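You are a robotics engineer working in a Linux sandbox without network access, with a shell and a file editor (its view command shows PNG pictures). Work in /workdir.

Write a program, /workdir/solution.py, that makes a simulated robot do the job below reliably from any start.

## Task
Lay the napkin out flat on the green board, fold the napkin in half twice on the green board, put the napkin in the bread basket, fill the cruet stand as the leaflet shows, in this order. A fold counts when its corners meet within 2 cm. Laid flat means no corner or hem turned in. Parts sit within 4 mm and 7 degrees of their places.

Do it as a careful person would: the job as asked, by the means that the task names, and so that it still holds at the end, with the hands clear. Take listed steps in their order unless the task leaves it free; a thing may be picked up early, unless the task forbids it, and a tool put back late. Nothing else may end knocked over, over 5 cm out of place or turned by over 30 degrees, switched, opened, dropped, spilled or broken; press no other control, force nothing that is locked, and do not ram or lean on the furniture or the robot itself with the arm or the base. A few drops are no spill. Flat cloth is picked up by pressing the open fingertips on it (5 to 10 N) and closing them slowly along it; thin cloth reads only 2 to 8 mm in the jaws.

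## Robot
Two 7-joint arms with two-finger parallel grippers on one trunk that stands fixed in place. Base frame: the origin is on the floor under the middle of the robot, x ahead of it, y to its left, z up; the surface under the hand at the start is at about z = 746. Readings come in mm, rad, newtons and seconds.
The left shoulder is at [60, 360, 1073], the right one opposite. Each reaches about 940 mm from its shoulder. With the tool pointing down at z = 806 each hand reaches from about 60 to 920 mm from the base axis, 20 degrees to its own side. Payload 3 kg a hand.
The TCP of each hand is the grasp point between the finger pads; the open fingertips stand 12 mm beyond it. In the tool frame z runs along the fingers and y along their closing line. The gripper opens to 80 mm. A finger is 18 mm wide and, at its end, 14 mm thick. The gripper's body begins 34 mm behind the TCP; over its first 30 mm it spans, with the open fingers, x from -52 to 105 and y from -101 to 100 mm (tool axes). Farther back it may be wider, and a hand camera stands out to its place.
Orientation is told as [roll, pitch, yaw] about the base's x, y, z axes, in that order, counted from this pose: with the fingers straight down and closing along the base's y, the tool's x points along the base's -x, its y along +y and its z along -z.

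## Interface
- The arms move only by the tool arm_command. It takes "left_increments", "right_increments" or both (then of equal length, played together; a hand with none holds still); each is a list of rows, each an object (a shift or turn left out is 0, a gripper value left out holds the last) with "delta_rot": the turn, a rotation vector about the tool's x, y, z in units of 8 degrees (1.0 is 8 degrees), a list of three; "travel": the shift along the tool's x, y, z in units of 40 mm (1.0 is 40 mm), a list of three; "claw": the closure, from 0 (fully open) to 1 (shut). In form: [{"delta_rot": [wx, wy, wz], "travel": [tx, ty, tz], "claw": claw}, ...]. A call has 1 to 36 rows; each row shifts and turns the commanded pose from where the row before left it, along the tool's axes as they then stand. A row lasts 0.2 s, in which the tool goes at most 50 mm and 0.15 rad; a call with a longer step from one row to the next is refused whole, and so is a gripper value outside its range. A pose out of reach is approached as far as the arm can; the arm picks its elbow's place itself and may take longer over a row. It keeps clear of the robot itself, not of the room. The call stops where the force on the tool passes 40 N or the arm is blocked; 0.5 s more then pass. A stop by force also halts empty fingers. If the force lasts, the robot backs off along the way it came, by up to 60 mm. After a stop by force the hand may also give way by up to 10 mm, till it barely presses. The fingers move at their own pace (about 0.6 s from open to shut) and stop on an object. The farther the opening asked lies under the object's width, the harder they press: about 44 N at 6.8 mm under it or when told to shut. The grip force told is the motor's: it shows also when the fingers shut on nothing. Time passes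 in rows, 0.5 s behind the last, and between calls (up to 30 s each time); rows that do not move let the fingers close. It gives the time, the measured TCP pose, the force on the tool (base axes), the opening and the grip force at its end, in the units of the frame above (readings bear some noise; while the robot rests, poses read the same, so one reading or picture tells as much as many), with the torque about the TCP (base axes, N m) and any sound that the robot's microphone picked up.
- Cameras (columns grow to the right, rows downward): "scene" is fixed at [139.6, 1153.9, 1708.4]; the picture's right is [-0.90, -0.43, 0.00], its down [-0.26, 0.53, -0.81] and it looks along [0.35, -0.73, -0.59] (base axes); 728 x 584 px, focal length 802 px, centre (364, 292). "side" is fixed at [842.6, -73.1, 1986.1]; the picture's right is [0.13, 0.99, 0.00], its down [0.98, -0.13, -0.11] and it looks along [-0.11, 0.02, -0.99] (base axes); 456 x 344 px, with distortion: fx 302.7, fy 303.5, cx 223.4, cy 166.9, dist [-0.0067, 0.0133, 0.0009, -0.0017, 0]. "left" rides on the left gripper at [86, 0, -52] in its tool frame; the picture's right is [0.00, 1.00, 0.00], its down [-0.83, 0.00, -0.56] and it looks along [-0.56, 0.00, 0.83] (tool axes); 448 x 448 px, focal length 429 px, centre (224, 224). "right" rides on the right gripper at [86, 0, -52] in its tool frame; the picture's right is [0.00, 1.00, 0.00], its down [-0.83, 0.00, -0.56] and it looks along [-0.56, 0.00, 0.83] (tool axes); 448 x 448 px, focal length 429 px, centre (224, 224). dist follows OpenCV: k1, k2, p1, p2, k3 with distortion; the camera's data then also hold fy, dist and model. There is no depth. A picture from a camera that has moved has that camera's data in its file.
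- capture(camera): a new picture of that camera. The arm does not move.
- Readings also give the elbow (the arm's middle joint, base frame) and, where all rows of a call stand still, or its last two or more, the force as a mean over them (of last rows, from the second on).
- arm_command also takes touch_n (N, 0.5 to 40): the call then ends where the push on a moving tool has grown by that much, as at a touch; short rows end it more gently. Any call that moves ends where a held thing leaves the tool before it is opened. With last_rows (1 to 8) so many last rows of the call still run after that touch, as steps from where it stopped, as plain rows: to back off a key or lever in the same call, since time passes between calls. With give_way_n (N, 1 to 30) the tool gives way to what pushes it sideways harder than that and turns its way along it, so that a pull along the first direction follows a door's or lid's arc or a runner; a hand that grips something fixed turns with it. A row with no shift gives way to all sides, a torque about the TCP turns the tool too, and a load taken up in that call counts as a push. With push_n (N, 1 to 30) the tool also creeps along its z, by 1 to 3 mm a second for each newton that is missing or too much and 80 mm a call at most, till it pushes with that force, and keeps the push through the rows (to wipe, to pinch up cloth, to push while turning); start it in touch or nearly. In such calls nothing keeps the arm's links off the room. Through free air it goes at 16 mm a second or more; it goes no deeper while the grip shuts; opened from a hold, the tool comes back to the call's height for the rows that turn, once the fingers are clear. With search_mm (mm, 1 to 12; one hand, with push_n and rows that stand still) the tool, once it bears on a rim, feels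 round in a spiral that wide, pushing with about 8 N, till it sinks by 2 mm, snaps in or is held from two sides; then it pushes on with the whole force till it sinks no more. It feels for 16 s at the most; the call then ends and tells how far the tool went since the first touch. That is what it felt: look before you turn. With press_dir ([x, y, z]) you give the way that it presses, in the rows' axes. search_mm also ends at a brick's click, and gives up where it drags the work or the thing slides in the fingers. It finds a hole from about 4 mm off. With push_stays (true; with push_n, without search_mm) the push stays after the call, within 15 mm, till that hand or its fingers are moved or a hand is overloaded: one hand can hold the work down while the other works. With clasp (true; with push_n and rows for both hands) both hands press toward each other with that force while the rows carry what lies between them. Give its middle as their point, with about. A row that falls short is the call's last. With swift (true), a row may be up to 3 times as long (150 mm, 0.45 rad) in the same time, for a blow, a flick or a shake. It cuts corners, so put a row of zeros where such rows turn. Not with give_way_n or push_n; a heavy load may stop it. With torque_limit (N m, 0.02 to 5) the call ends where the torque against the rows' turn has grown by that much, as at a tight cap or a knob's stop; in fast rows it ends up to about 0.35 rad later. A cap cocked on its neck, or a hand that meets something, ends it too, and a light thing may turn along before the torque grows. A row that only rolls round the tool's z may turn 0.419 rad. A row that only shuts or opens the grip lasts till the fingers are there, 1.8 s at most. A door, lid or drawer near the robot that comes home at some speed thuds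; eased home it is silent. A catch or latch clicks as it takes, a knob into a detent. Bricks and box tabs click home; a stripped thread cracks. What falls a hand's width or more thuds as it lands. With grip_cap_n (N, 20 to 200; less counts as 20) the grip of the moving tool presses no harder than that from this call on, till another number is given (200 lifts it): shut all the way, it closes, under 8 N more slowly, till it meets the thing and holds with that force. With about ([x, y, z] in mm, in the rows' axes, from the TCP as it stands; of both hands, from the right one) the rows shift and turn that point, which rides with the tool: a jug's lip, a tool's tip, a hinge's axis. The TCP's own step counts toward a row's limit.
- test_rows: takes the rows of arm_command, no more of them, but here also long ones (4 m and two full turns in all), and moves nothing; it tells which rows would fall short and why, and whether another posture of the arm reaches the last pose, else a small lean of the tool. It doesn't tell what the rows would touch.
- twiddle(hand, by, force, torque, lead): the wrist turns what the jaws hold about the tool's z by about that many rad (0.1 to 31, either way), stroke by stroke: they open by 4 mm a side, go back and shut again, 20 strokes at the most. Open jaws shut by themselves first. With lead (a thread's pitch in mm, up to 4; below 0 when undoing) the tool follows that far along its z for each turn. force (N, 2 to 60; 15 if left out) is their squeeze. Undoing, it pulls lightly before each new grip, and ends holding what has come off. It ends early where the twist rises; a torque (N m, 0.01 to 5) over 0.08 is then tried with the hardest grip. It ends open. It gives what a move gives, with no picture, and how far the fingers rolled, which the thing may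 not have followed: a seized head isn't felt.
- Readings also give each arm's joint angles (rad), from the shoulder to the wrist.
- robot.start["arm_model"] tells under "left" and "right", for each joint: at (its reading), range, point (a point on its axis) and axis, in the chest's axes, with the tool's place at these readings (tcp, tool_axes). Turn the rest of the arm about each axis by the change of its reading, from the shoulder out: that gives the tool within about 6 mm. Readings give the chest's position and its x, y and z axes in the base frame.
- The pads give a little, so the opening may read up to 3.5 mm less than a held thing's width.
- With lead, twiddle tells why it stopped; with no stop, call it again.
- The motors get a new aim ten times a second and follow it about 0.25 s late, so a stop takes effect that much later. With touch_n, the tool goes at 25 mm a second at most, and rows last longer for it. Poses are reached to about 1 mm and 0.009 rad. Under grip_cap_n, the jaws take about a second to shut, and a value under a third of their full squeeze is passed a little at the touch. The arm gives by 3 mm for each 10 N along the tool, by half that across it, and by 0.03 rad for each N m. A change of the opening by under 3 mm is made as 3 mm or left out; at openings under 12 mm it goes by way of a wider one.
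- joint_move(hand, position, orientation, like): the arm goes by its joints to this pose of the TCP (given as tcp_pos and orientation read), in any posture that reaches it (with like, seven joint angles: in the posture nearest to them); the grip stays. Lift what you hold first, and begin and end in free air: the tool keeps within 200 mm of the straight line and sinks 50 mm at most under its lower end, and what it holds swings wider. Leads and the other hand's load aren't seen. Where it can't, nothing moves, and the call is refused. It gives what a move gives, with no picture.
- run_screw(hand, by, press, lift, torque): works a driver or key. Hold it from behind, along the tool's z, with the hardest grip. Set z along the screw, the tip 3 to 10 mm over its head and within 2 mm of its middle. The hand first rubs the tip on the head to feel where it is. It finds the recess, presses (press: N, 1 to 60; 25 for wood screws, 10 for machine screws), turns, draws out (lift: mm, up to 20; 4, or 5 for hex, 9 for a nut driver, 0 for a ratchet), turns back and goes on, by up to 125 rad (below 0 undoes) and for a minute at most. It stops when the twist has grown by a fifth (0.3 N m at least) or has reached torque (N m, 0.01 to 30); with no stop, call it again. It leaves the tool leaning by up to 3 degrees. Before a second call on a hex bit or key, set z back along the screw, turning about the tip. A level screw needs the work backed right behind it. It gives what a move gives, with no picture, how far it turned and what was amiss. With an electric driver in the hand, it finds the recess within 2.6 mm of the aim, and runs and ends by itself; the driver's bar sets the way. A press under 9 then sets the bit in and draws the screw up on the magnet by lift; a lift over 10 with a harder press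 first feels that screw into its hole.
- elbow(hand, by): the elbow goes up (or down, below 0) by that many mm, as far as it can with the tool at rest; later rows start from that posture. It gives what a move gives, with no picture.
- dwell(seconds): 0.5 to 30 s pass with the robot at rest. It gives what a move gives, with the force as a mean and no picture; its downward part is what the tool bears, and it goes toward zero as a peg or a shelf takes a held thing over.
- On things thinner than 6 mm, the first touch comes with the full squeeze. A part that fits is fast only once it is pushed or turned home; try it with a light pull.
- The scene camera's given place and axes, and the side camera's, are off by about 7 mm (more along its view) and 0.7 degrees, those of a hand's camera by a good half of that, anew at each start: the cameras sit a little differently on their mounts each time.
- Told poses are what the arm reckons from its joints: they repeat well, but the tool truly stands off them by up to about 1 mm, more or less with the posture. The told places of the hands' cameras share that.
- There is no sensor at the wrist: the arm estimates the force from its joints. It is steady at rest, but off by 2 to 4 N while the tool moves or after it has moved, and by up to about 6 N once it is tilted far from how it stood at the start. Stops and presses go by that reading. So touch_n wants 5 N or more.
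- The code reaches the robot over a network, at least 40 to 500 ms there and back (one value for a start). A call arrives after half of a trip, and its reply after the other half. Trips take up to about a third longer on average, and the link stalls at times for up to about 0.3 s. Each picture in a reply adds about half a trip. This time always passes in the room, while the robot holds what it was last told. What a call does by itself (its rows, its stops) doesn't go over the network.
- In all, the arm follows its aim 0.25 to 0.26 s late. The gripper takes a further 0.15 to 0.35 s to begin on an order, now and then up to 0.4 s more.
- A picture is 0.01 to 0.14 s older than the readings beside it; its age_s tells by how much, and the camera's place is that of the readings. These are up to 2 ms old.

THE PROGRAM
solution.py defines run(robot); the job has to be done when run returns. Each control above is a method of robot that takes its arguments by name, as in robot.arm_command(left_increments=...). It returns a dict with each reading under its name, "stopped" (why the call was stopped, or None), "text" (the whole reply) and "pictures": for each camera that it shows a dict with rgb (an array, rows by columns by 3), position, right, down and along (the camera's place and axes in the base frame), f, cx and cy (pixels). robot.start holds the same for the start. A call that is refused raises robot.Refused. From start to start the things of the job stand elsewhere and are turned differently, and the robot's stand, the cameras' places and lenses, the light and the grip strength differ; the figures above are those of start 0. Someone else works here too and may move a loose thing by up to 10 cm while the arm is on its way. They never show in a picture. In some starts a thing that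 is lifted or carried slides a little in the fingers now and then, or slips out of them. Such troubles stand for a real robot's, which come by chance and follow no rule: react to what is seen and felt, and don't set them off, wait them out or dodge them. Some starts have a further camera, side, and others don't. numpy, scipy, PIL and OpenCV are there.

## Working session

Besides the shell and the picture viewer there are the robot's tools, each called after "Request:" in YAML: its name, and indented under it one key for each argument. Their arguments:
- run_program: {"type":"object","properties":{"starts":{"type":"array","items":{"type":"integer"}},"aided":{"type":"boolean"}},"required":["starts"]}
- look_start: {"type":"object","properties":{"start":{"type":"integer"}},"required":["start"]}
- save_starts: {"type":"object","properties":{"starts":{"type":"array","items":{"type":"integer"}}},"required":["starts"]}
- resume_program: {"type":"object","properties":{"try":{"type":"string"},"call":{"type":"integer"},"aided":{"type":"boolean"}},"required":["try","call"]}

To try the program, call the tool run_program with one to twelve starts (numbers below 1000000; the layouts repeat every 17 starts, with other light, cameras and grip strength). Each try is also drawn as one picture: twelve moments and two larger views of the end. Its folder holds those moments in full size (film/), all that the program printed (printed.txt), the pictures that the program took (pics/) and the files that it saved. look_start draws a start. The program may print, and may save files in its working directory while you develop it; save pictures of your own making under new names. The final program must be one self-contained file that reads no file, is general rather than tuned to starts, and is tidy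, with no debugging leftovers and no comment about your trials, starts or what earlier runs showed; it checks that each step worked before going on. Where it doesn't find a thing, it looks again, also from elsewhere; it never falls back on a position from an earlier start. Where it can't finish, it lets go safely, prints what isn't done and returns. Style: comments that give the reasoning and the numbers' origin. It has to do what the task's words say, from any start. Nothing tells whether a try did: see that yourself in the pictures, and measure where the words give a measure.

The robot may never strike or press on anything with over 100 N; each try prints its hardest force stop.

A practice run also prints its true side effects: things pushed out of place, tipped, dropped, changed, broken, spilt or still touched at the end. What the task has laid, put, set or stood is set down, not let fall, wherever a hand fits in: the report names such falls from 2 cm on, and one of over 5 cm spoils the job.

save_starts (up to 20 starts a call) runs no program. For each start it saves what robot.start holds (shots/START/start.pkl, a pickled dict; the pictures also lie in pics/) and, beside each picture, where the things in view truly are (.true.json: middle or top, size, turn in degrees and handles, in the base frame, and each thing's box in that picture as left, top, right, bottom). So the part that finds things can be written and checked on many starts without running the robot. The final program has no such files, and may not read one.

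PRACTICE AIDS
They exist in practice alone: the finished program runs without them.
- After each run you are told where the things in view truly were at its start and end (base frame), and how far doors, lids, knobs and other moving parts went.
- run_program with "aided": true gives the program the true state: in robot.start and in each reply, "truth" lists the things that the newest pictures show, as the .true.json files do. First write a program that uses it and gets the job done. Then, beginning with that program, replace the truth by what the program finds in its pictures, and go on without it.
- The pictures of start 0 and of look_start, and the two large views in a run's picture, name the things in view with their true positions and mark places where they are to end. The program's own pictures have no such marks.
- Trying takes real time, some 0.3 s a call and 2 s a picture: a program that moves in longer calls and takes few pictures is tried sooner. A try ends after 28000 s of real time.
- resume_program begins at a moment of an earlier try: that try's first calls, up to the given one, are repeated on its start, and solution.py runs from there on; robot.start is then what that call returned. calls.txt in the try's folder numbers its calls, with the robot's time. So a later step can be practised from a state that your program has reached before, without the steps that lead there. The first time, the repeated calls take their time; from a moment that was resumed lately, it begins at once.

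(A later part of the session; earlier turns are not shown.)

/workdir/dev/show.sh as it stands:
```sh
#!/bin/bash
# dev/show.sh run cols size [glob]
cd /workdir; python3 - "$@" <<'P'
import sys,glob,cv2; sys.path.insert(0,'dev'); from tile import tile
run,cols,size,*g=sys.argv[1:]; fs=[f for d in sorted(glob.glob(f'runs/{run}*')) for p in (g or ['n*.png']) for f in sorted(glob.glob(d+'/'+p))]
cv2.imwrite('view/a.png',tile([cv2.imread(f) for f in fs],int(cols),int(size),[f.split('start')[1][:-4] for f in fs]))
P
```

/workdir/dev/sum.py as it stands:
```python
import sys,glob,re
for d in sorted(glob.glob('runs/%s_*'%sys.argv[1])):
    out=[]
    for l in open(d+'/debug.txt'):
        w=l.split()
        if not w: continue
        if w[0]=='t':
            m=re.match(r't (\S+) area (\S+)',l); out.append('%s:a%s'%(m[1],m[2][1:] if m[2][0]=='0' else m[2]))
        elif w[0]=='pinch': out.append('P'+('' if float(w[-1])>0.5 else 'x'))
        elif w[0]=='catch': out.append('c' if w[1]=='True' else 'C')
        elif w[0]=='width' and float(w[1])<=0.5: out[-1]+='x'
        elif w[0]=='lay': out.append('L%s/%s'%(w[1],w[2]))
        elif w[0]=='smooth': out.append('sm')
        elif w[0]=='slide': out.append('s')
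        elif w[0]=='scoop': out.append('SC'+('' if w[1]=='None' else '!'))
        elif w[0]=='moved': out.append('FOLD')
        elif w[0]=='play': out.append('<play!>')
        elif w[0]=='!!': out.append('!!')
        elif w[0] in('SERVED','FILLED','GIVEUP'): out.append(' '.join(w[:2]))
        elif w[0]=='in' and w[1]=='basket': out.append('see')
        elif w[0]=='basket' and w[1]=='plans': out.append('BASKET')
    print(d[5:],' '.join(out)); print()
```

Request:
run_program:
  starts: [60,68,69,70,72,73,75,76,78,79,80,81]
  aided: true

```text
start 60: the program ran to its end; ended at 536 s after 224 calls; force stops 0; side effects: napkin is still touched; picture: runs/100_start60/film.png
truly, at the start (base frame, mm): napkin middle [486.0, -296.0, 758.0], its own corners [[546.0, -254.0, 741.0], [580.0, -345.0, 742.0], [464.0, -397.0, 741.0], [376.0, -181.0, 741.0]], 32% lying open; green board top [545.0, 40.0, 746.0], turned 90.0 degrees; bread basket top [761.0, -322.0, 745.0], turned -93.0 degrees; cruet stand middle [610.0, 370.0, 796.0], turned 86.0 degrees; oil cruet middle [571.0, 596.0, 810.0], turned 175.0 degrees; chilli oil bottle middle [484.0, 508.0, 789.0], turned -106.0 degrees; vinegar cruet middle [476.0, 271.0, 810.0], turned 38.0 degrees; salt shaker middle [479.0, 349.0, 773.0], turned -103.0 degrees; toothpick holder middle [569.0, 509.0, 771.0], turned -124.0 degrees; pepper shaker middle [406.0, 369.0, 773.0], turned 33.0 degrees; bread basket middle [761.0, -322.0, 760.0], turned -93.0 degrees; cruet stand leaflet middle [884.0, 258.0, 873.0], turned -91.0 degrees
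truly, at the end (base frame, mm): napkin middle [565.0, -16.0, 1195.0], its own corners [[550.0, -12.0, 1056.0], [551.0, 43.0, 1209.0], [645.0, 8.0, 1135.0], [580.0, -30.0, 1033.0]], 12% lying open; green board top [545.0, 40.0, 746.0], turned 90.0 degrees; bread basket top [761.0, -322.0, 745.0], turned -93.0 degrees; cruet stand middle [610.0, 370.0, 796.0], turned 86.0 degrees; oil cruet middle [571.0, 596.0, 810.0], turned 175.0 degrees; chilli oil bottle middle [484.0, 508.0, 789.0], turned -106.0 degrees; vinegar cruet middle [476.0, 271.0, 810.0], turned 38.0 degrees; salt shaker middle [479.0, 349.0, 773.0], turned -103.0 degrees; toothpick holder middle [569.0, 509.0, 771.0], turned -124.0 degrees; pepper shaker middle [406.0, 369.0, 773.0], turned 33.0 degrees

start 68: the program ran to its end; ended at 536 s after 221 calls; force stops 0; side effects: none; picture: runs/100_start68/film.png
truly, at the start (base frame, mm): napkin middle [587.0, -308.0, 758.0], its own corners [[638.0, -294.0, 740.0], [674.0, -344.0, 762.0], [602.0, -391.0, 778.0], [512.0, -215.0, 741.0]], 29% lying open; green board top [645.0, 40.0, 746.0], turned 90.0 degrees; bread basket top [860.0, -351.0, 745.0], turned -89.0 degrees; cruet stand middle [739.0, 482.0, 796.0], turned -112.0 degrees; oil cruet middle [476.0, 279.0, 810.0], turned -132.0 degrees; chilli oil bottle middle [731.0, 284.0, 789.0], turned -150.0 degrees; vinegar cruet middle [606.0, 373.0, 810.0], turned -104.0 degrees; salt shaker middle [603.0, 553.0, 773.0], turned 129.0 degrees; toothpick holder middle [612.0, 479.0, 771.0], turned -154.0 degrees; pepper shaker middle [548.0, 302.0, 773.0], turned 99.0 degrees; bread basket middle [860.0, -351.0, 760.0], turned -89.0 degrees; cruet stand leaflet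 middle [965.0, 375.0, 873.0], turned -84.0 degrees
truly, at the end (base frame, mm): napkin middle [489.0, -16.0, 748.0], its own corners [[377.0, -14.0, 741.0], [380.0, -24.0, 740.0], [383.0, -9.0, 740.0], [377.0, -25.0, 736.0]], 27% lying open; green board top [645.0, 40.0, 746.0], turned 90.0 degrees; bread basket top [860.0, -351.0, 745.0], turned -89.0 degrees; cruet stand middle [739.0, 482.0, 796.0], turned -112.0 degrees; oil cruet middle [476.0, 279.0, 810.0], turned -132.0 degrees; chilli oil bottle middle [731.0, 284.0, 789.0], turned -150.0 degrees; vinegar cruet middle [606.0, 373.0, 810.0], turned -104.0 degrees; salt shaker middle [603.0, 553.0, 773.0], turned 129.0 degrees; toothpick holder middle [612.0, 479.0, 771.0], turned -154.0 degrees; pepper shaker middle [548.0, 302.0, 773.0], turned 99.0 degrees

start 69: the program ran to its end; ended at 526 s after 244 calls; force stops 0; side effects: none; picture: runs/100_start69/film.png
truly, at the start (base frame, mm): napkin middle [517.0, -332.0, 754.0], its own corners [[572.0, -309.0, 740.0], [621.0, -347.0, 741.0], [497.0, -435.0, 741.0], [394.0, -251.0, 741.0]], 38% lying open; green board top [595.0, -10.0, 746.0], turned 90.0 degrees; bread basket top [823.0, -386.0, 745.0], turned -80.0 degrees; cruet stand middle [721.0, 329.0, 796.0], turned -103.0 degrees; oil cruet middle [627.0, 480.0, 810.0], turned 80.0 degrees; chilli oil bottle middle [576.0, 228.0, 789.0], turned 62.0 degrees; vinegar cruet middle [504.0, 256.0, 810.0], turned 108.0 degrees; salt shaker middle [414.0, 334.0, 773.0], turned -135.0 degrees; toothpick holder middle [581.0, 392.0, 771.0], turned 175.0 degrees; pepper shaker middle [517.0, 368.0, 773.0], turned 29.0 degrees; bread basket middle [823.0, -386.0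, 760.0], turned -80.0 degrees
truly, at the end (base frame, mm): napkin middle [626.0, -110.0, 748.0], its own corners [[604.0, -338.0, 741.0], [423.0, -54.0, 749.0], [712.0, 110.0, 754.0], [666.0, -162.0, 747.0]], 74% lying open; green board top [595.0, -10.0, 746.0], turned 90.0 degrees; bread basket top [828.0, -391.0, 745.0], turned -81.0 degrees; cruet stand middle [721.0, 329.0, 796.0], turned -103.0 degrees; oil cruet middle [627.0, 480.0, 810.0], turned 80.0 degrees; chilli oil bottle middle [576.0, 228.0, 789.0], turned 62.0 degrees; vinegar cruet middle [504.0, 256.0, 810.0], turned 108.0 degrees; salt shaker middle [414.0, 334.0, 773.0], turned -135.0 degrees; toothpick holder middle [581.0, 392.0, 771.0], turned 175.0 degrees; pepper shaker middle [517.0, 368.0, 773.0], turned 29.0 degrees

start 70: the program ran to its end; ended at 473 s after 220 calls; force stops 0; side effects: none; picture: runs/100_start70/film.png
truly, at the start (base frame, mm): napkin middle [583.0, -438.0, 754.0], its own corners [[635.0, -415.0, 741.0], [669.0, -494.0, 741.0], [517.0, -598.0, 741.0], [518.0, -307.0, 743.0]], 41% lying open; green board top [645.0, -60.0, 746.0], turned 90.0 degrees; bread basket top [864.0, -440.0, 745.0], turned -100.0 degrees; cruet stand middle [769.0, 334.0, 796.0], turned -94.0 degrees; oil cruet middle [606.0, 317.0, 810.0], turned 13.0 degrees; chilli oil bottle middle [558.0, 375.0, 789.0], turned -102.0 degrees; vinegar cruet middle [568.0, 180.0, 810.0], turned -47.0 degrees; salt shaker middle [675.0, 189.0, 773.0], turned -64.0 degrees; toothpick holder middle [649.0, 467.0, 771.0], turned 41.0 degrees; pepper shaker middle [465.0, 177.0, 773.0], turned -46.0 degrees; bread basket middle [864.0, -440.0, 760.0], turned -100.0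 degrees
truly, at the end (base frame, mm): napkin middle [602.0, -92.0, 748.0], its own corners [[481.0, 62.0, 747.0], [451.0, -264.0, 747.0], [779.0, -241.0, 747.0], [746.0, 93.0, 747.0]], 90% lying open; green board top [645.0, -60.0, 746.0], turned 90.0 degrees; bread basket top [864.0, -440.0, 745.0], turned -100.0 degrees; cruet stand middle [769.0, 334.0, 796.0], turned -94.0 degrees; oil cruet middle [606.0, 317.0, 810.0], turned 13.0 degrees; chilli oil bottle middle [558.0, 375.0, 789.0], turned -102.0 degrees; vinegar cruet middle [568.0, 180.0, 810.0], turned -47.0 degrees; salt shaker middle [675.0, 189.0, 773.0], turned -64.0 degrees; toothpick holder middle [649.0, 467.0, 771.0], turned 41.0 degrees; pepper shaker middle [465.0, 177.0, 773.0], turned -46.0 degrees

start 72: the program ran to its end; ended at 489 s after 238 calls; force stops 0; side effects: napkin is still touched; picture: runs/100_start72/film.png
truly, at the start (base frame, mm): napkin middle [497.0, -403.0, 755.0], its own corners [[542.0, -359.0, 741.0], [591.0, -427.0, 747.0], [527.0, -516.0, 741.0], [419.0, -317.0, 741.0]], 31% lying open; green board top [545.0, -60.0, 746.0], turned 90.0 degrees; bread basket top [844.0, -408.0, 745.0], turned -91.0 degrees; cruet stand middle [630.0, 273.0, 796.0], turned -90.0 degrees; oil cruet middle [438.0, 336.0, 810.0], turned 83.0 degrees; chilli oil bottle middle [513.0, 283.0, 789.0], turned -121.0 degrees; vinegar cruet middle [620.0, 450.0, 810.0], turned -86.0 degrees; salt shaker middle [517.0, 190.0, 773.0], turned -171.0 degrees; toothpick holder middle [549.0, 450.0, 771.0], turned -160.0 degrees; pepper shaker middle [424.0, 243.0, 773.0], turned 43.0 degrees; cruet stand leaflet middle [865.0, 140.0, 873.0], turned -87.0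 degrees
truly, at the end (base frame, mm): napkin middle [568.0, -10.0, 1258.0], its own corners [[538.0, -65.0, 1265.0], [607.0, 35.0, 1224.0], [499.0, 12.0, 1109.0], [628.0, -5.0, 1158.0]], 10% lying open; green board top [545.0, -60.0, 746.0], turned 90.0 degrees; bread basket top [844.0, -408.0, 745.0], turned -91.0 degrees; cruet stand middle [630.0, 273.0, 796.0], turned -90.0 degrees; oil cruet middle [438.0, 336.0, 810.0], turned 83.0 degrees; chilli oil bottle middle [513.0, 283.0, 789.0], turned -121.0 degrees; vinegar cruet middle [620.0, 450.0, 810.0], turned -86.0 degrees; salt shaker middle [517.0, 190.0, 773.0], turned -171.0 degrees; toothpick holder middle [549.0, 450.0, 771.0], turned -160.0 degrees; pepper shaker middle [424.0, 243.0, 773.0], turned 43.0 degrees

start 73: the program ran to its end; ended at 514 s after 201 calls; force stops 0; side effects: napkin is still touched; picture: runs/100_start73/film.png
truly, at the start (base frame, mm): napkin middle [533.0, -399.0, 755.0], its own corners [[599.0, -341.0, 741.0], [636.0, -435.0, 742.0], [475.0, -535.0, 741.0], [452.0, -281.0, 742.0]], 38% lying open; green board top [595.0, -60.0, 746.0], turned 90.0 degrees; bread basket top [843.0, -439.0, 745.0], turned -100.0 degrees; cruet stand middle [727.0, 287.0, 796.0], turned -85.0 degrees; oil cruet middle [497.0, 211.0, 810.0], turned 88.0 degrees; chilli oil bottle middle [605.0, 260.0, 789.0], turned 158.0 degrees; vinegar cruet middle [721.0, 442.0, 810.0], turned -142.0 degrees; salt shaker middle [466.0, 275.0, 773.0], turned 173.0 degrees; toothpick holder middle [398.0, 177.0, 771.0], turned -162.0 degrees; pepper shaker middle [563.0, 457.0, 773.0], turned -13.0 degrees; cruet stand leaflet middle [932.0, 288.0, 873.0], turned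 -89.0 degrees
truly, at the end (base frame, mm): napkin middle [552.0, -4.0, 1191.0], its own corners [[484.0, -1.0, 1086.0], [490.0, 31.0, 1214.0], [582.0, 10.0, 1095.0], [599.0, -40.0, 1017.0]], 13% lying open; green board top [595.0, -60.0, 746.0], turned 90.0 degrees; bread basket top [843.0, -439.0, 745.0], turned -100.0 degrees; cruet stand middle [727.0, 287.0, 796.0], turned -85.0 degrees; oil cruet middle [497.0, 211.0, 810.0], turned 88.0 degrees; chilli oil bottle middle [605.0, 260.0, 789.0], turned 158.0 degrees; vinegar cruet middle [721.0, 442.0, 810.0], turned -142.0 degrees; salt shaker middle [466.0, 275.0, 773.0], turned 173.0 degrees; toothpick holder middle [398.0, 177.0, 771.0], turned -162.0 degrees; pepper shaker middle [563.0, 457.0, 773.0], turned -13.0 degrees

start 75: the program ran to its end; ended at 543 s after 255 calls; force stops 0; side effects: none; picture: runs/100_start75/film.png
truly, at the start (base frame, mm): napkin middle [613.0, -379.0, 755.0], its own corners [[641.0, -347.0, 741.0], [701.0, -369.0, 772.0], [670.0, -507.0, 741.0], [503.0, -347.0, 741.0]], 33% lying open; green board top [695.0, -10.0, 746.0], turned 90.0 degrees; bread basket top [915.0, -361.0, 745.0], turned -62.0 degrees; cruet stand middle [783.0, 392.0, 796.0], turned 13.0 degrees; oil cruet middle [640.0, 255.0, 810.0], turned -175.0 degrees; chilli oil bottle middle [613.0, 344.0, 789.0], turned -44.0 degrees; vinegar cruet middle [539.0, 330.0, 810.0], turned -125.0 degrees; salt shaker middle [851.0, 228.0, 773.0], turned -7.0 degrees; toothpick holder middle [582.0, 250.0, 771.0], turned -168.0 degrees; pepper shaker middle [624.0, 407.0, 773.0], turned -138.0 degrees
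truly, at the end (base frame, mm): napkin middle [791.0, -117.0, 751.0], its own corners [[695.0, -329.0, 741.0], [761.0, -165.0, 748.0], [803.0, 134.0, 748.0], [770.0, -173.0, 759.0]], 37% lying open; green board top [695.0, -10.0, 746.0], turned 90.0 degrees; bread basket top [915.0, -361.0, 745.0], turned -62.0 degrees; cruet stand middle [783.0, 392.0, 796.0], turned 13.0 degrees; oil cruet middle [640.0, 255.0, 810.0], turned -175.0 degrees; chilli oil bottle middle [613.0, 344.0, 789.0], turned -44.0 degrees; vinegar cruet middle [539.0, 330.0, 810.0], turned -125.0 degrees; salt shaker middle [851.0, 228.0, 773.0], turned -7.0 degrees; toothpick holder middle [582.0, 250.0, 771.0], turned -168.0 degrees; pepper shaker middle [624.0, 407.0, 773.0], turned -138.0 degrees

start 76: the program ran to its end; ended at 556 s after 227 calls; force stops 0; side effects: none; picture: runs/100_start76/film.png
truly, at the start (base frame, mm): napkin middle [607.0, -441.0, 756.0], its own corners [[656.0, -416.0, 741.0], [699.0, -469.0, 749.0], [631.0, -557.0, 741.0], [491.0, -367.0, 743.0]], 32% lying open; green board top [695.0, -60.0, 746.0], turned 90.0 degrees; bread basket top [929.0, -409.0, 745.0], turned -94.0 degrees; cruet stand middle [802.0, 292.0, 796.0], turned -20.0 degrees; oil cruet middle [637.0, 192.0, 810.0], turned 117.0 degrees; chilli oil bottle middle [563.0, 221.0, 789.0], turned 70.0 degrees; vinegar cruet middle [582.0, 325.0, 810.0], turned -96.0 degrees; salt shaker middle [635.0, 257.0, 773.0], turned -62.0 degrees; toothpick holder middle [822.0, 442.0, 771.0], turned -64.0 degrees; pepper shaker middle [703.0, 166.0, 773.0], turned -72.0 degrees; bread basket middle [929.0, -409.0, 760.0], turned -94.0 degrees; cruet stand leaflet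 middle [1032.0, 272.0, 873.0], turned -94.0 degrees
truly, at the end (base frame, mm): napkin middle [694.0, -24.0, 748.0], its own corners [[781.0, 48.0, 748.0], [782.0, 47.0, 748.0], [778.0, 48.0, 749.0], [780.0, 49.0, 747.0]], 26% lying open; green board top [695.0, -60.0, 746.0], turned 90.0 degrees; bread basket top [929.0, -409.0, 745.0], turned -94.0 degrees; cruet stand middle [802.0, 292.0, 796.0], turned -20.0 degrees; oil cruet middle [637.0, 192.0, 810.0], turned 117.0 degrees; chilli oil bottle middle [563.0, 221.0, 789.0], turned 70.0 degrees; vinegar cruet middle [582.0, 325.0, 810.0], turned -96.0 degrees; salt shaker middle [635.0, 257.0, 773.0], turned -62.0 degrees; toothpick holder middle [822.0, 442.0, 771.0], turned -64.0 degrees; pepper shaker middle [703.0, 166.0, 773.0], turned -72.0 degrees

start 78: the program ran to its end; ended at 433 s after 179 calls; force stops 0; side effects: none; picture: runs/100_start78/film.png
truly, at the start (base frame, mm): napkin middle [404.0, -350.0, 756.0], its own corners [[445.0, -323.0, 741.0], [507.0, -377.0, 742.0], [435.0, -461.0, 741.0], [297.0, -278.0, 741.0]], 28% lying open; green board top [495.0, -10.0, 746.0], turned 90.0 degrees; bread basket top [742.0, -357.0, 745.0], turned -70.0 degrees; cruet stand middle [601.0, 306.0, 796.0], turned 109.0 degrees; oil cruet middle [494.0, 487.0, 810.0], turned 157.0 degrees; chilli oil bottle middle [312.0, 235.0, 789.0], turned -155.0 degrees; vinegar cruet middle [318.0, 295.0, 810.0], turned -21.0 degrees; salt shaker middle [368.0, 222.0, 773.0], turned 136.0 degrees; toothpick holder middle [398.0, 298.0, 771.0], turned -5.0 degrees; pepper shaker middle [375.0, 361.0, 773.0], turned -111.0 degrees; cruet stand leaflet middle [807.0, 253.0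, 873.0], turned -87.0 degrees; bread basket middle [742.0, -357.0, 760.0], turned -70.0 degrees
truly, at the end (base frame, mm): napkin middle [732.0, -357.0, 747.0], its own corners [[638.0, -307.0, 746.0], [637.0, -303.0, 747.0], [636.0, -316.0, 762.0], [638.0, -307.0, 746.0]], 26% lying open; green board top [495.0, -10.0, 746.0], turned 90.0 degrees; bread basket top [742.0, -357.0, 745.0], turned -70.0 degrees; cruet stand middle [601.0, 306.0, 796.0], turned 109.0 degrees; oil cruet middle [494.0, 487.0, 810.0], turned 157.0 degrees; chilli oil bottle middle [312.0, 235.0, 789.0], turned -155.0 degrees; vinegar cruet middle [318.0, 295.0, 810.0], turned -21.0 degrees; salt shaker middle [368.0, 222.0, 773.0], turned 136.0 degrees; toothpick holder middle [398.0, 298.0, 771.0], turned -5.0 degrees; pepper shaker middle [375.0, 361.0, 773.0], turned -111.0 degrees

start 79: the program ran to its end; ended at 519 s after 247 calls; force stops 0; side effects: none; picture: runs/100_start79/film.png
truly, at the start (base frame, mm): napkin middle [501.0, -315.0, 758.0], its own corners [[543.0, -286.0, 740.0], [549.0, -308.0, 755.0], [527.0, -441.0, 741.0], [413.0, -254.0, 741.0]], 28% lying open; green board top [595.0, 40.0, 746.0], turned 90.0 degrees; bread basket top [826.0, -308.0, 745.0], turned -100.0 degrees; cruet stand middle [723.0, 454.0, 796.0], turned -99.0 degrees; oil cruet middle [501.0, 363.0, 810.0], turned 180.0 degrees; chilli oil bottle middle [702.0, 269.0, 789.0], turned 107.0 degrees; vinegar cruet middle [556.0, 277.0, 810.0], turned 19.0 degrees; salt shaker middle [403.0, 345.0, 773.0], turned -177.0 degrees; toothpick holder middle [580.0, 519.0, 771.0], turned 144.0 degrees; pepper shaker middle [436.0, 277.0, 773.0], turned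 39.0 degrees; cruet stand leaflet middle [934.0, 345.0, 873.0], turned -88.0 degrees; bread basket middle [826.0, -308.0, 760.0], turned -100.0 degrees
truly, at the end (base frame, mm): napkin middle [610.0, -16.0, 751.0], its own corners [[510.0, -184.0, 741.0], [506.0, 128.0, 747.0], [709.0, 147.0, 752.0], [707.0, -154.0, 747.0]], 72% lying open; green board top [595.0, 40.0, 746.0], turned 90.0 degrees; bread basket top [826.0, -308.0, 745.0], turned -100.0 degrees; cruet stand middle [723.0, 454.0, 796.0], turned -99.0 degrees; oil cruet middle [501.0, 363.0, 810.0], turned 180.0 degrees; chilli oil bottle middle [702.0, 269.0, 789.0], turned 107.0 degrees; vinegar cruet middle [556.0, 277.0, 810.0], turned 19.0 degrees; salt shaker middle [403.0, 345.0, 773.0], turned -177.0 degrees; toothpick holder middle [580.0, 519.0, 771.0], turned 144.0 degrees; pepper shaker middle [436.0, 277.0, 773.0], turned 39.0 degrees

start 80: the program ran to its end; ended at 535 s after 231 calls; force stops 1, the hardest at 40 N; side effects: none; picture: runs/100_start80/film.png
truly, at the start (base frame, mm): napkin middle [489.0, -336.0, 758.0], its own corners [[531.0, -300.0, 740.0], [577.0, -351.0, 777.0], [482.0, -399.0, 741.0], [403.0, -240.0, 746.0]], 34% lying open; green board top [545.0, 40.0, 746.0], turned 90.0 degrees; bread basket top [848.0, -286.0, 745.0], turned -88.0 degrees; cruet stand middle [665.0, 361.0, 796.0], turned -85.0 degrees; oil cruet middle [540.0, 432.0, 810.0], turned 86.0 degrees; chilli oil bottle middle [466.0, 408.0, 789.0], turned 167.0 degrees; vinegar cruet middle [604.0, 533.0, 810.0], turned -31.0 degrees; salt shaker middle [392.0, 269.0, 773.0], turned 162.0 degrees; toothpick holder middle [472.0, 266.0, 771.0], turned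 77.0 degrees; pepper shaker middle [456.0, 340.0, 773.0], turned -64.0 degrees; cruet stand leaflet middle [861.0, 413.0, 873.0], turned -91.0 degrees
truly, at the end (base frame, mm): napkin middle [378.0, -17.0, 748.0], its own corners [[272.0, -17.0, 727.0], [265.0, -11.0, 730.0], [268.0, -12.0, 733.0], [289.0, -18.0, 738.0]], 27% lying open; green board top [545.0, 40.0, 746.0], turned 90.0 degrees; bread basket top [848.0, -286.0, 745.0], turned -88.0 degrees; cruet stand middle [665.0, 361.0, 796.0], turned -85.0 degrees; oil cruet middle [540.0, 432.0, 810.0], turned 86.0 degrees; chilli oil bottle middle [466.0, 408.0, 789.0], turned 167.0 degrees; vinegar cruet middle [604.0, 533.0, 810.0], turned -31.0 degrees; salt shaker middle [392.0, 269.0, 773.0], turned 162.0 degrees; toothpick holder middle [472.0, 266.0, 771.0], turned 77.0 degrees; pepper shaker middle [456.0, 340.0, 773.0], turned -64.0 degrees

start 81: the program ran to its end; ended at 531 s after 246 calls; force stops 0; side effects: none; picture: runs/100_start81/film.png
truly, at the start (base frame, mm): napkin middle [546.0, -239.0, 755.0], its own corners [[583.0, -184.0, 741.0], [628.0, -329.0, 741.0], [531.0, -365.0, 741.0], [430.0, -168.0, 741.0]], 36% lying open; green board top [595.0, 90.0, 746.0], turned 90.0 degrees; bread basket top [823.0, -304.0, 745.0], turned -77.0 degrees; cruet stand middle [701.0, 411.0, 796.0], turned -15.0 degrees; oil cruet middle [442.0, 412.0, 810.0], turned -151.0 degrees; chilli oil bottle middle [776.0, 553.0, 789.0], turned -111.0 degrees; vinegar cruet middle [550.0, 389.0, 810.0], turned -152.0 degrees; salt shaker middle [478.0, 319.0, 773.0], turned 144.0 degrees; toothpick holder middle [391.0, 322.0, 771.0], turned -107.0 degrees; pepper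 shaker middle [565.0, 469.0, 773.0], turned 9.0 degrees
truly, at the end (base frame, mm): napkin middle [573.0, 69.0, 747.0], its own corners [[742.0, -82.0, 763.0], [703.0, 222.0, 769.0], [394.0, 217.0, 748.0], [424.0, -111.0, 747.0]], 97% lying open; green board top [595.0, 90.0, 746.0], turned 90.0 degrees; bread basket top [823.0, -304.0, 745.0], turned -77.0 degrees; cruet stand middle [701.0, 411.0, 796.0], turned -15.0 degrees; oil cruet middle [442.0, 412.0, 810.0], turned -151.0 degrees; chilli oil bottle middle [776.0, 553.0, 789.0], turned -111.0 degrees; vinegar cruet middle [550.0, 389.0, 810.0], turned -152.0 degrees; salt shaker middle [478.0, 319.0, 773.0], turned 144.0 degrees; toothpick holder middle [391.0, 322.0, 771.0], turned -107.0 degrees; pepper shaker middle [565.0, 469.0, 773.0], turned 9.0 degrees
```

```bash
cd /workdir; python dev/sum.py 100; dev/show.sh 100 6 270 n02.png n03.png
```

```text
100_start60 26.4:a.31 P c L254/-1 124:a.56 P c L258/-1 224:a.61 s SC L236/-1 280:a.99 s SC FOLD s s SC s s SC FOLD 515:a.26 P GIVEUP Late()

100_start68 28.3:a.27 P c C L250/-1 183:a.40 P c L273/-1 290:a.75 s SC L265/1 360:a.99 s SC FOLD s SC FOLD s GIVEUP Late()

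100_start69 25.7:a.35 P c L240/-1 116:a.57 s SC L202/-1 !! <play!> 179:a.69 s SC L261/1 244:a.99 sm 263:a1.00 s SC FOLD s SC FOLD 391:a.27 P c C L331/-1 GIVEUP Late()

100_start70 26.2:a.38 P cx c L247/-1 160:a.36 P c L226/-1 278:a.40 P c C L277/-1 415:a.66 s SC L256/1 GIVEUP Late()

100_start72 26.3:a.29 P c L270/-1 116:a.53 P c L260/-1 204:a.51 s SC !! !! !! 244:a.50 P !! !! !! !! 282:a.19 P !! !! !! !! !! !! !! !! !! !! !! 334:a.18 P !! !! !! !! !! !! !! !! !! !! !! !! 379:a.17 P !! !! !! !! !! !! !! !! !! !! !! !! 423:a.17 P !! !! !! !! !! !! !! !! !! !! !! !! 468:a.20 P GIVEUP Late()

100_start73 27.2:a.35 P c L248/-1 127:a.52 s SC L253/1 192:a.90 s SC L258/-1 257:a.89 s 285:a.92 s SC L268/1 355:a1.01 s SC FOLD s SC FOLD 494:a.26 P GIVEUP Late()

100_start75 26.8:a.31 P cx c L286/-1 152:a.55 s SC L230/-1 207:a.98 s SC L271/1 266:a1.01 s SC FOLD s s SC s 403:a.50 P c C L266/-1 GIVEUP Late()

100_start76 27.6:a.30 P c L258/-1 132:a.64 P cx c L265/-1 277:a.59 s SC L255/1 339:a.99 s SC L254/-1 399:a1.01 s SC FOLD s SC FOLD GIVEUP Late()

100_start78 26.2:a.26 !! P c L273/-1 118:a.58 s SC L220/-1 181:a.95 s 208:a.99 s SC FOLD s s SC FOLD s see SC BASKET see SERVED 433

100_start79 26.0:a.27 P c L270/-1 116:a.58 s SC L260/1 187:a1.01 s SC FOLD s s SC FOLD 340:a.27 P cx c C L279/-1 GIVEUP Late()

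100_start80 25.7:a.32 !! P <play!> 48:a.32 P c C L261/-1 192:a.68 s SC L204/-1 247:a.92 s SC L268/1 311:a1.00 sm 332:a1.00 s SC FOLD s s SC FOLD s see s GIVEUP Late()

100_start81 29.1:a.34 P cx c L248/-1 168:a.53 P c L274/-1 271:a.38 P c c C L282/-1 469:a.78 s SC L235/-1 GIVEUP Late()
```

View /workdir/view/a.png

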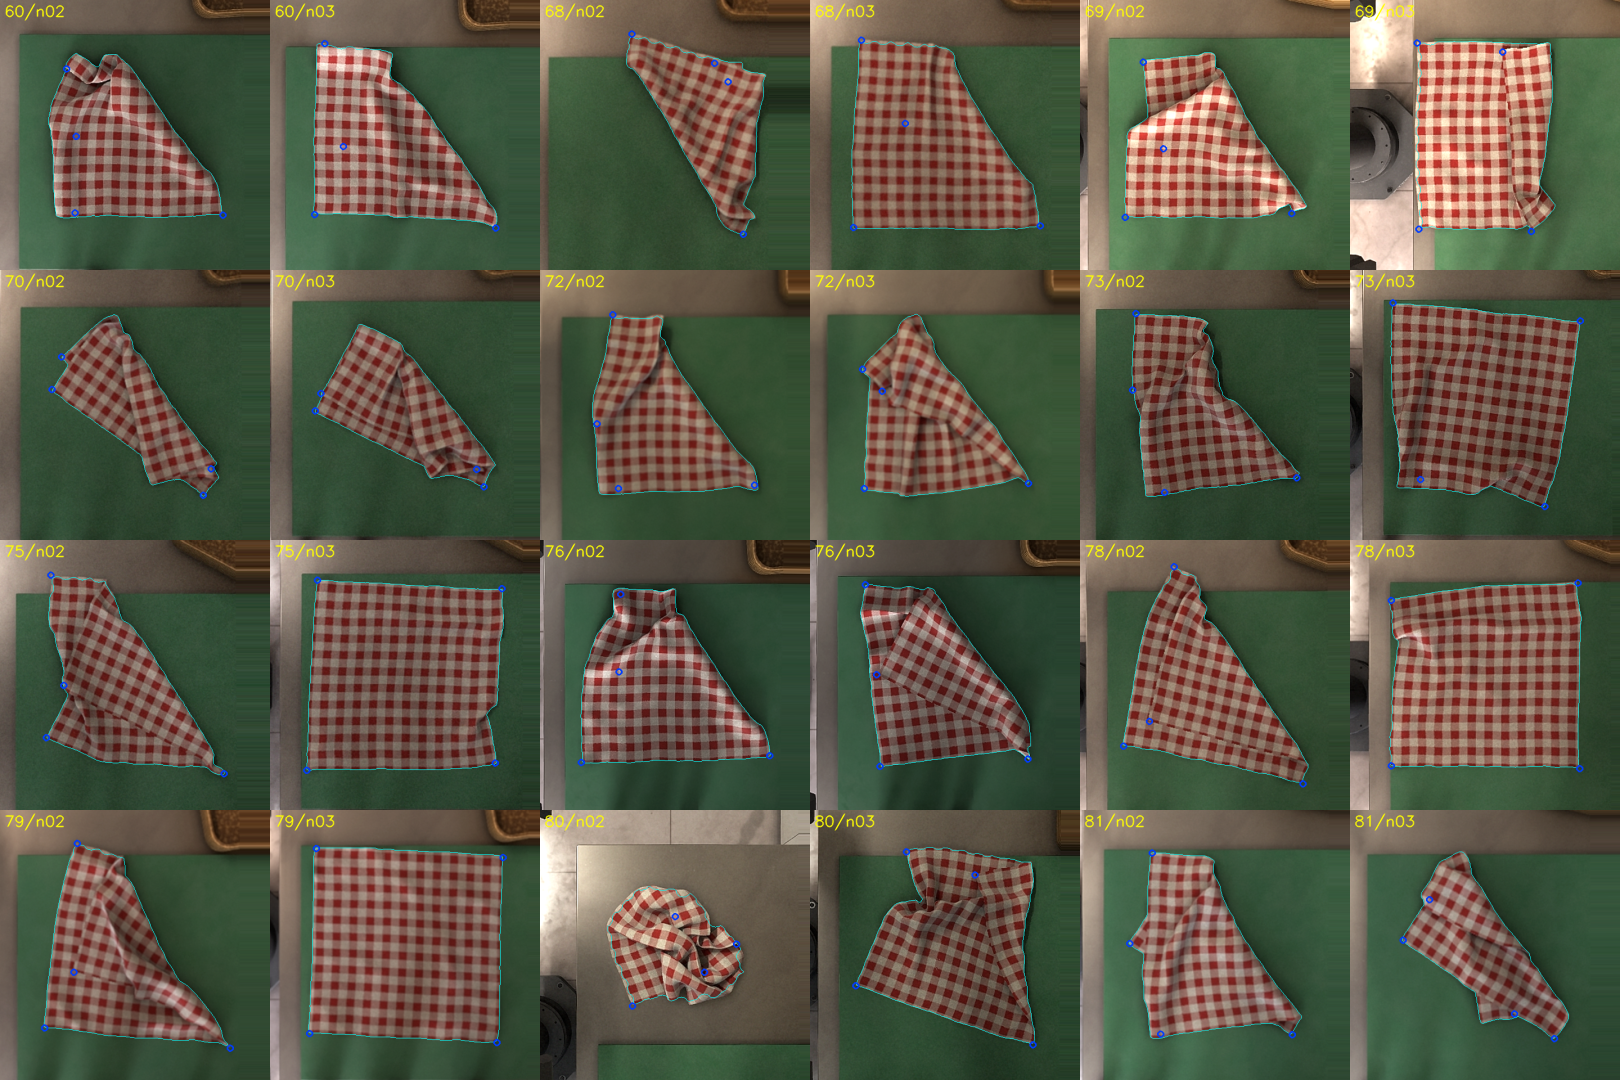

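```bash
cd /workdir; for s in 60 68 69 73 75 76 78 79 80; do echo == $s; awk '/^hem \[-?[0-9]/{h=$0} /^scoop/{if(h)print substr(h,1,40) " | " substr($0,1,32); h=""} /^moved/{print substr($0,1,80)} /^folded/{print p; print} /snap/{p=$0}' runs/100_start$s/debug.txt | cut -c1-130; done; awk '/^t 204/{f=1} f' runs/100_start72/debug.txt | head -16 | cut -c1-200
```

```text
== 60
hem [303 [390 94] [393 -145]] 0 0 | scoop None [1.80 1.80] [2.60 2.7
hem [15.2 14.3] [-258 -37] -0.17 | scoop None [1.80 1.80] [5.2 3.9]
moved {left:[1.10 1.37] right:[3.7 0.79]} {left:14.1 right:13.4} {left:[618 160]
  snap 6 #145 0.51 [[622 -172 747] [621 160 747] [620 164 747] [620 -171 748]] 759
folded? [3.4 0.54] [6.6 4.5] [0.44 3.5 2.46 2.83] 1.33 0.13
hem [21.0 22.5] [-265 -39] 0.50 | scoop None [4.0 2.80] [-4.0 -4.0
hem [20.0 18.9] [-262 -39] -0.37 | scoop None [2.60 2.20] [-4.0 -4.
moved {left:[-0.55 2.36] right:[-5.5 -3.9]} {left:18.9 right:18.0} {left:[617 88
  snap 12 #214 0.26 [[609 89 747] [608 92 753] [620 94 748] [607 87 748]] 767
folded? [1.68 -4.3] [-0.49 -2.12] [2.48 1.66 0.97 9.8] 3.0 5.9
== 68
hem [332 [476 124] [487 -144]] 0 0 | scoop None [1.80 1.80] [0.00 0.0
hem [14.1 12.6] [-256 -41] -0.27 | scoop None [1.60 1.80] [0.00 0.0
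moved {left:[0.55 0.03] right:[1.52 0.35]} {left:13.0 right:11.7} {left:[721 176
  snap 6 #181 0.49 [[720 177 748] [727 176 747] [712 -156 750] [727 -148 756]] 763
folded? [-0.69 -1.60] [8.5 2.85] [1.30 5.1 0.59 3.0] 2.59 0.20
hem [20.1 22.1] [-264 -38] 0.70 | scoop None [2.50 2.20] [-4.0 -4.
moved {left:[-1.62 -10.2] right:[-2.71 -5.3]} {left:19.3 right:21.0} {left:[713 
  snap 8 #209 0.26 [[714 82 750] [705 88 749] [713 75 748] [706 91 748]] 768
folded? [5.6 -1.34] [3.8 3.9] [7.4 2.82 3.8 1.99] 1.66 0.24
== 69
hem [265 [420 47] [454 -155]] 0 0 | scoop None [1.70 1.70] [0.00 0.0
hem [328 [364 85] [363 -179]] -1 1 | scoop None [2.50 2.50] [0.00 4.1
hem [14.7 13.2] [-258 -38] -0.26 | scoop None [1.70 1.70] [0.00 2.8
moved {left:[0.22 2.83] right:[0.11 -1.85]} {left:13.5 right:12.4} {left:[668 11
  snap 7 #141 0.52 [[664 121 747] [670 123 747] [676 -208 747] [671 -209 747]] 761
folded? [0.40 1.04] [5.6 -2.29] [1.61 4.6 4.0 0.85] 1.37 0.17
hem [22.0 22.9] [-267 10.1] 0.34 | scoop None [2.20 2.20] [-4.0 -4.
moved {left:[-5.2 -1.53] right:[-0.50 1.64]} {left:21.1 right:21.8} {left:[659 8
  snap 9 #170 0.28 [[661 93 750] [690 89 747] [661 88 747] [661 84 747]] 766
folded? [14.9 5.9] [1.29 -1.56] [3.7 1.83 1.38 3.2] 2.72 1.03
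== 73
hem [323 [475 34] [457 -221]] 0 0 | scoop None [2.00 2.00] [0.00 9.9
hem [327 [418 36] [404 -225]] 1 1 | scoop None [2.30 2.00] [0.00 10.
hem [335 [401 42] [419 -228]] -1 2.75 | scoop None [2.00 2.00] [0.00 11.
hem [14.5 14.6] [-259 -38] 0.00 | scoop None [2.00 2.00] [0.00 10.
moved {left:[0.18 -1.35] right:[0.85 0.12]} {left:13.5 right:13.6} {left:[670 66
  snap 8 #161 0.52 [[675 -264 747] [670 66 747] [674 66 748] [676 -265 753]] 753
folded? [3.1 -0.82] [4.8 -0.83] [3.2 3.6 1.28 1.91] 1.47 0.14
hem [17.8 20.7] [-264 30] 0.97 | scoop None [2.30 2.70] [-4.0 -4.
moved {left:[-4.6 -11.7] right:[-1.24 8.5]} {left:17.1 right:19.5} {left:[667 54
  snap 10 #192 0.27 [[658 45 747] [650 51 751] [672 50 749] [658 47 748]] 765
folded? [2.42 -3.6] [-1.06 2.25] [3.3 1.04 0.55 7.7] 1.48 3.2
== 75
hem [293 [556 17.4] [553 -216]] 0 0 | scoop None [1.60 2.00] [0.00 0.0
hem [339 [501 100] [516 -174]] -1 1 | scoop None [2.00 2.00] [0.00 0.0
hem [15.6 15.4] [-260 -38] -0.05 | scoop None [2.00 2.00] [0.00 0.0
moved {left:[-4.1 -2.66] right:[0.69 1.12]} {left:14.6 right:14.4} {left:[770 11
  snap 6 #150 0.51 [[767 116 750] [764 109 749] [776 -222 747] [770 -214 760]] 760
folded? [1.52 -2.14] [0.08 -0.54] [0.41 1.51 5.3 0.46] 2.73 0.13
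hem [18.6 21.8] [-265 9.0] 1.09 | scoop None [3.5 2.30] [-4.0 -4.0
== 76
hem [323 [565 39] [535 -217]] 0 0 | scoop None [1.80 2.50] [0.00 0.0
hem [320 [520 39] [508 -218]] 1 1 | scoop None [1.80 1.80] [0.00 0.0
hem [13.8 15.6] [-259 -36] 0.31 | scoop None [2.00 1.80] [0.00 0.0
moved {left:[-1.45 -0.78] right:[2.41 0.94]} {left:13.0 right:14.4} {left:[773 7
  snap 7 #199 0.52 [[776 -259 752] [767 73 747] [771 73 747] [776 -257 747]] 753
folded? [-1.02 1.41] [3.1 -2.10] [1.18 3.0 3.1 1.12] 1.16 0.12
hem [18.1 17.0] [-262 26.1] -0.36 | scoop None [3.0 2.20] [-4.0 -4.0
moved {left:[-2.68 -0.92] right:[-0.32 0.22]} {left:16.9 right:16.1} {left:[768 
== 78
hem [290 [321 21.2] [370 -197]] 0 0 | scoop None [1.80 1.80] [0.52 20.
hem [15.7 13.4] [-257 -38] -0.41 | scoop None [1.80 1.80] [0.00 20.
moved {left:[0.72 1.85] right:[0.25 -3.1]} {left:14.4 right:12.6} {left:[571 123
  snap 6 #113 0.51 [[571 -205 747] [571 127 748] [576 120 747] [568 -208 747]] 759
folded? [-3.0 2.08] [7.1 2.75] [2.18 2.77 2.98 4.9] 1.40 0.23
hem [22.1 21.9] [-264 9.7] -0.05 | scoop None [2.80 2.00] [-4.8 -3.
moved {left:[-2.45 4.4] right:[-2.26 -5.0]} {left:21.1 right:20.9} {left:[563 90
  snap 9 #153 0.26 [[552 96 747] [558 96 752] [538 104 754] [554 94 747]] 763
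folded? [5.8 -0.18] [-0.21 1.30] [6.0 1.07 1.59 4.6] 2.28 0.72
== 79
hem [327 [440 103] [481 -157]] 0 0 | scoop None [1.90 1.60] [0.00 0.0
hem [15.5 13.6] [-258 -39] -0.32 | scoop None [1.60 1.60] [0.00 0.0
moved {left:[0.40 0.83] right:[-2.06 -1.64]} {left:14.2 right:12.8} {left:[672 1
  snap 5 #106 0.50 [[675 175 747] [678 177 748] [670 -150 754] [658 -153 747]] 763
folded? [1.67 1.00] [7.7 -3.0] [0.18 5.6 1.01 0.90] 2.59 0.19
hem [21.4 20.0] [-264 -41] -0.47 | scoop None [2.50 1.90] [-4.0 -4.
moved {left:[-1.22 2.13] right:[-3.1 -15.8]} {left:20.2 right:19.1} {left:[660 1
  snap 8 #144 0.27 [[652 113 762] [673 111 747] [642 118 749] [650 100 747]] 765
folded? [15.1 1.56] [1.01 -0.72] [9.1 3.7 4.7 0.72] 1.50 0.75
== 80
hem [266 [383 28.7] [463 -162]] 0 0 | scoop None [1.80 1.80] [0.00 0.0
hem [335 [344 152] [347 -119]] -1 1 | scoop None [1.80 1.80] [5.4 8.6]
hem [13.4 13.0] [-257 -38] -0.07 | scoop None [1.80 1.80] [4.9 3.9]
moved {left:[0.43 1.19] right:[-3.8 0.39]} {left:12.3 right:12.0} {left:[619 172
  snap 8 #172 0.50 [[617 -157 757] [632 177 747] [628 177 747] [608 -143 753]] 759
folded? [0.49 -0.41] [0.13 0.92] [1.40 1.95 2.27 2.03] 1.16 0.11
hem [19.3 23.9] [-265 -39] 1.59 | scoop None [2.30 3.1] [-4.0 -4.0
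moved {left:[-3.4 1.05] right:[0.74 -0.37]} {left:18.8 right:22.6} {left:[618 70
  snap 11 #208 0.26 [[618 67 747] [626 67 747] [623 65 748] [602 55 748]] 761
folded? [1.48 -1.78] [1.72 0.41] [4.2 1.72 1.89 1.31] 1.11 0.14
t 204 area 0.51 
hem [237 [406 11.9] [405 -164]] 0 0
slide [405 -76] [283 -58] 0.34 [[501 12.9] [500 -212]]
scoop None [0.00 0.00] [-10.8 2.79] [[-0.08 2.48 -2.34 0.20] [0.43 2.75 -2.02 0.43]]
  !! 110  [left (row 5: joint 6, 7 at its end (1 is at the shoulder); short ] sw [-10 -1]
  !! 111  [left (row 1: joint 6, 7 at its end (1 is at the shoulder); short ] sw [-10 -1]
  !! 112  [left (row 1: joint 6, 7 at its end (1 is at the shoulder); short ] sw [-10 -1]
  snap 4 #114 0.51 [[316 -120 750] [585 25.0 771] [290 59 741] [289 -157 732]] 776
t 244 area 0.50 
hem None -1 1
pinch [382 -118 760 90 0.00 0.00] [73] 3.6
  !! 121  [left (row 1: joint 6, 7 at its end (1 is at the shoulder); short ] sw [-9 4]
  !! 122  [left (row 2: joint 6 at its end (1 is at the shoulder); short by ] sw [-2 4]
scan no way
  !! 123  [left (row 1: joint 6, 7 at its end (1 is at the shoulder); short ] sw [1 4]
  !! 127  [left (row 1: joint 6, 7 at its end (1 is at the shoulder); short ] sw [1 1]
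```

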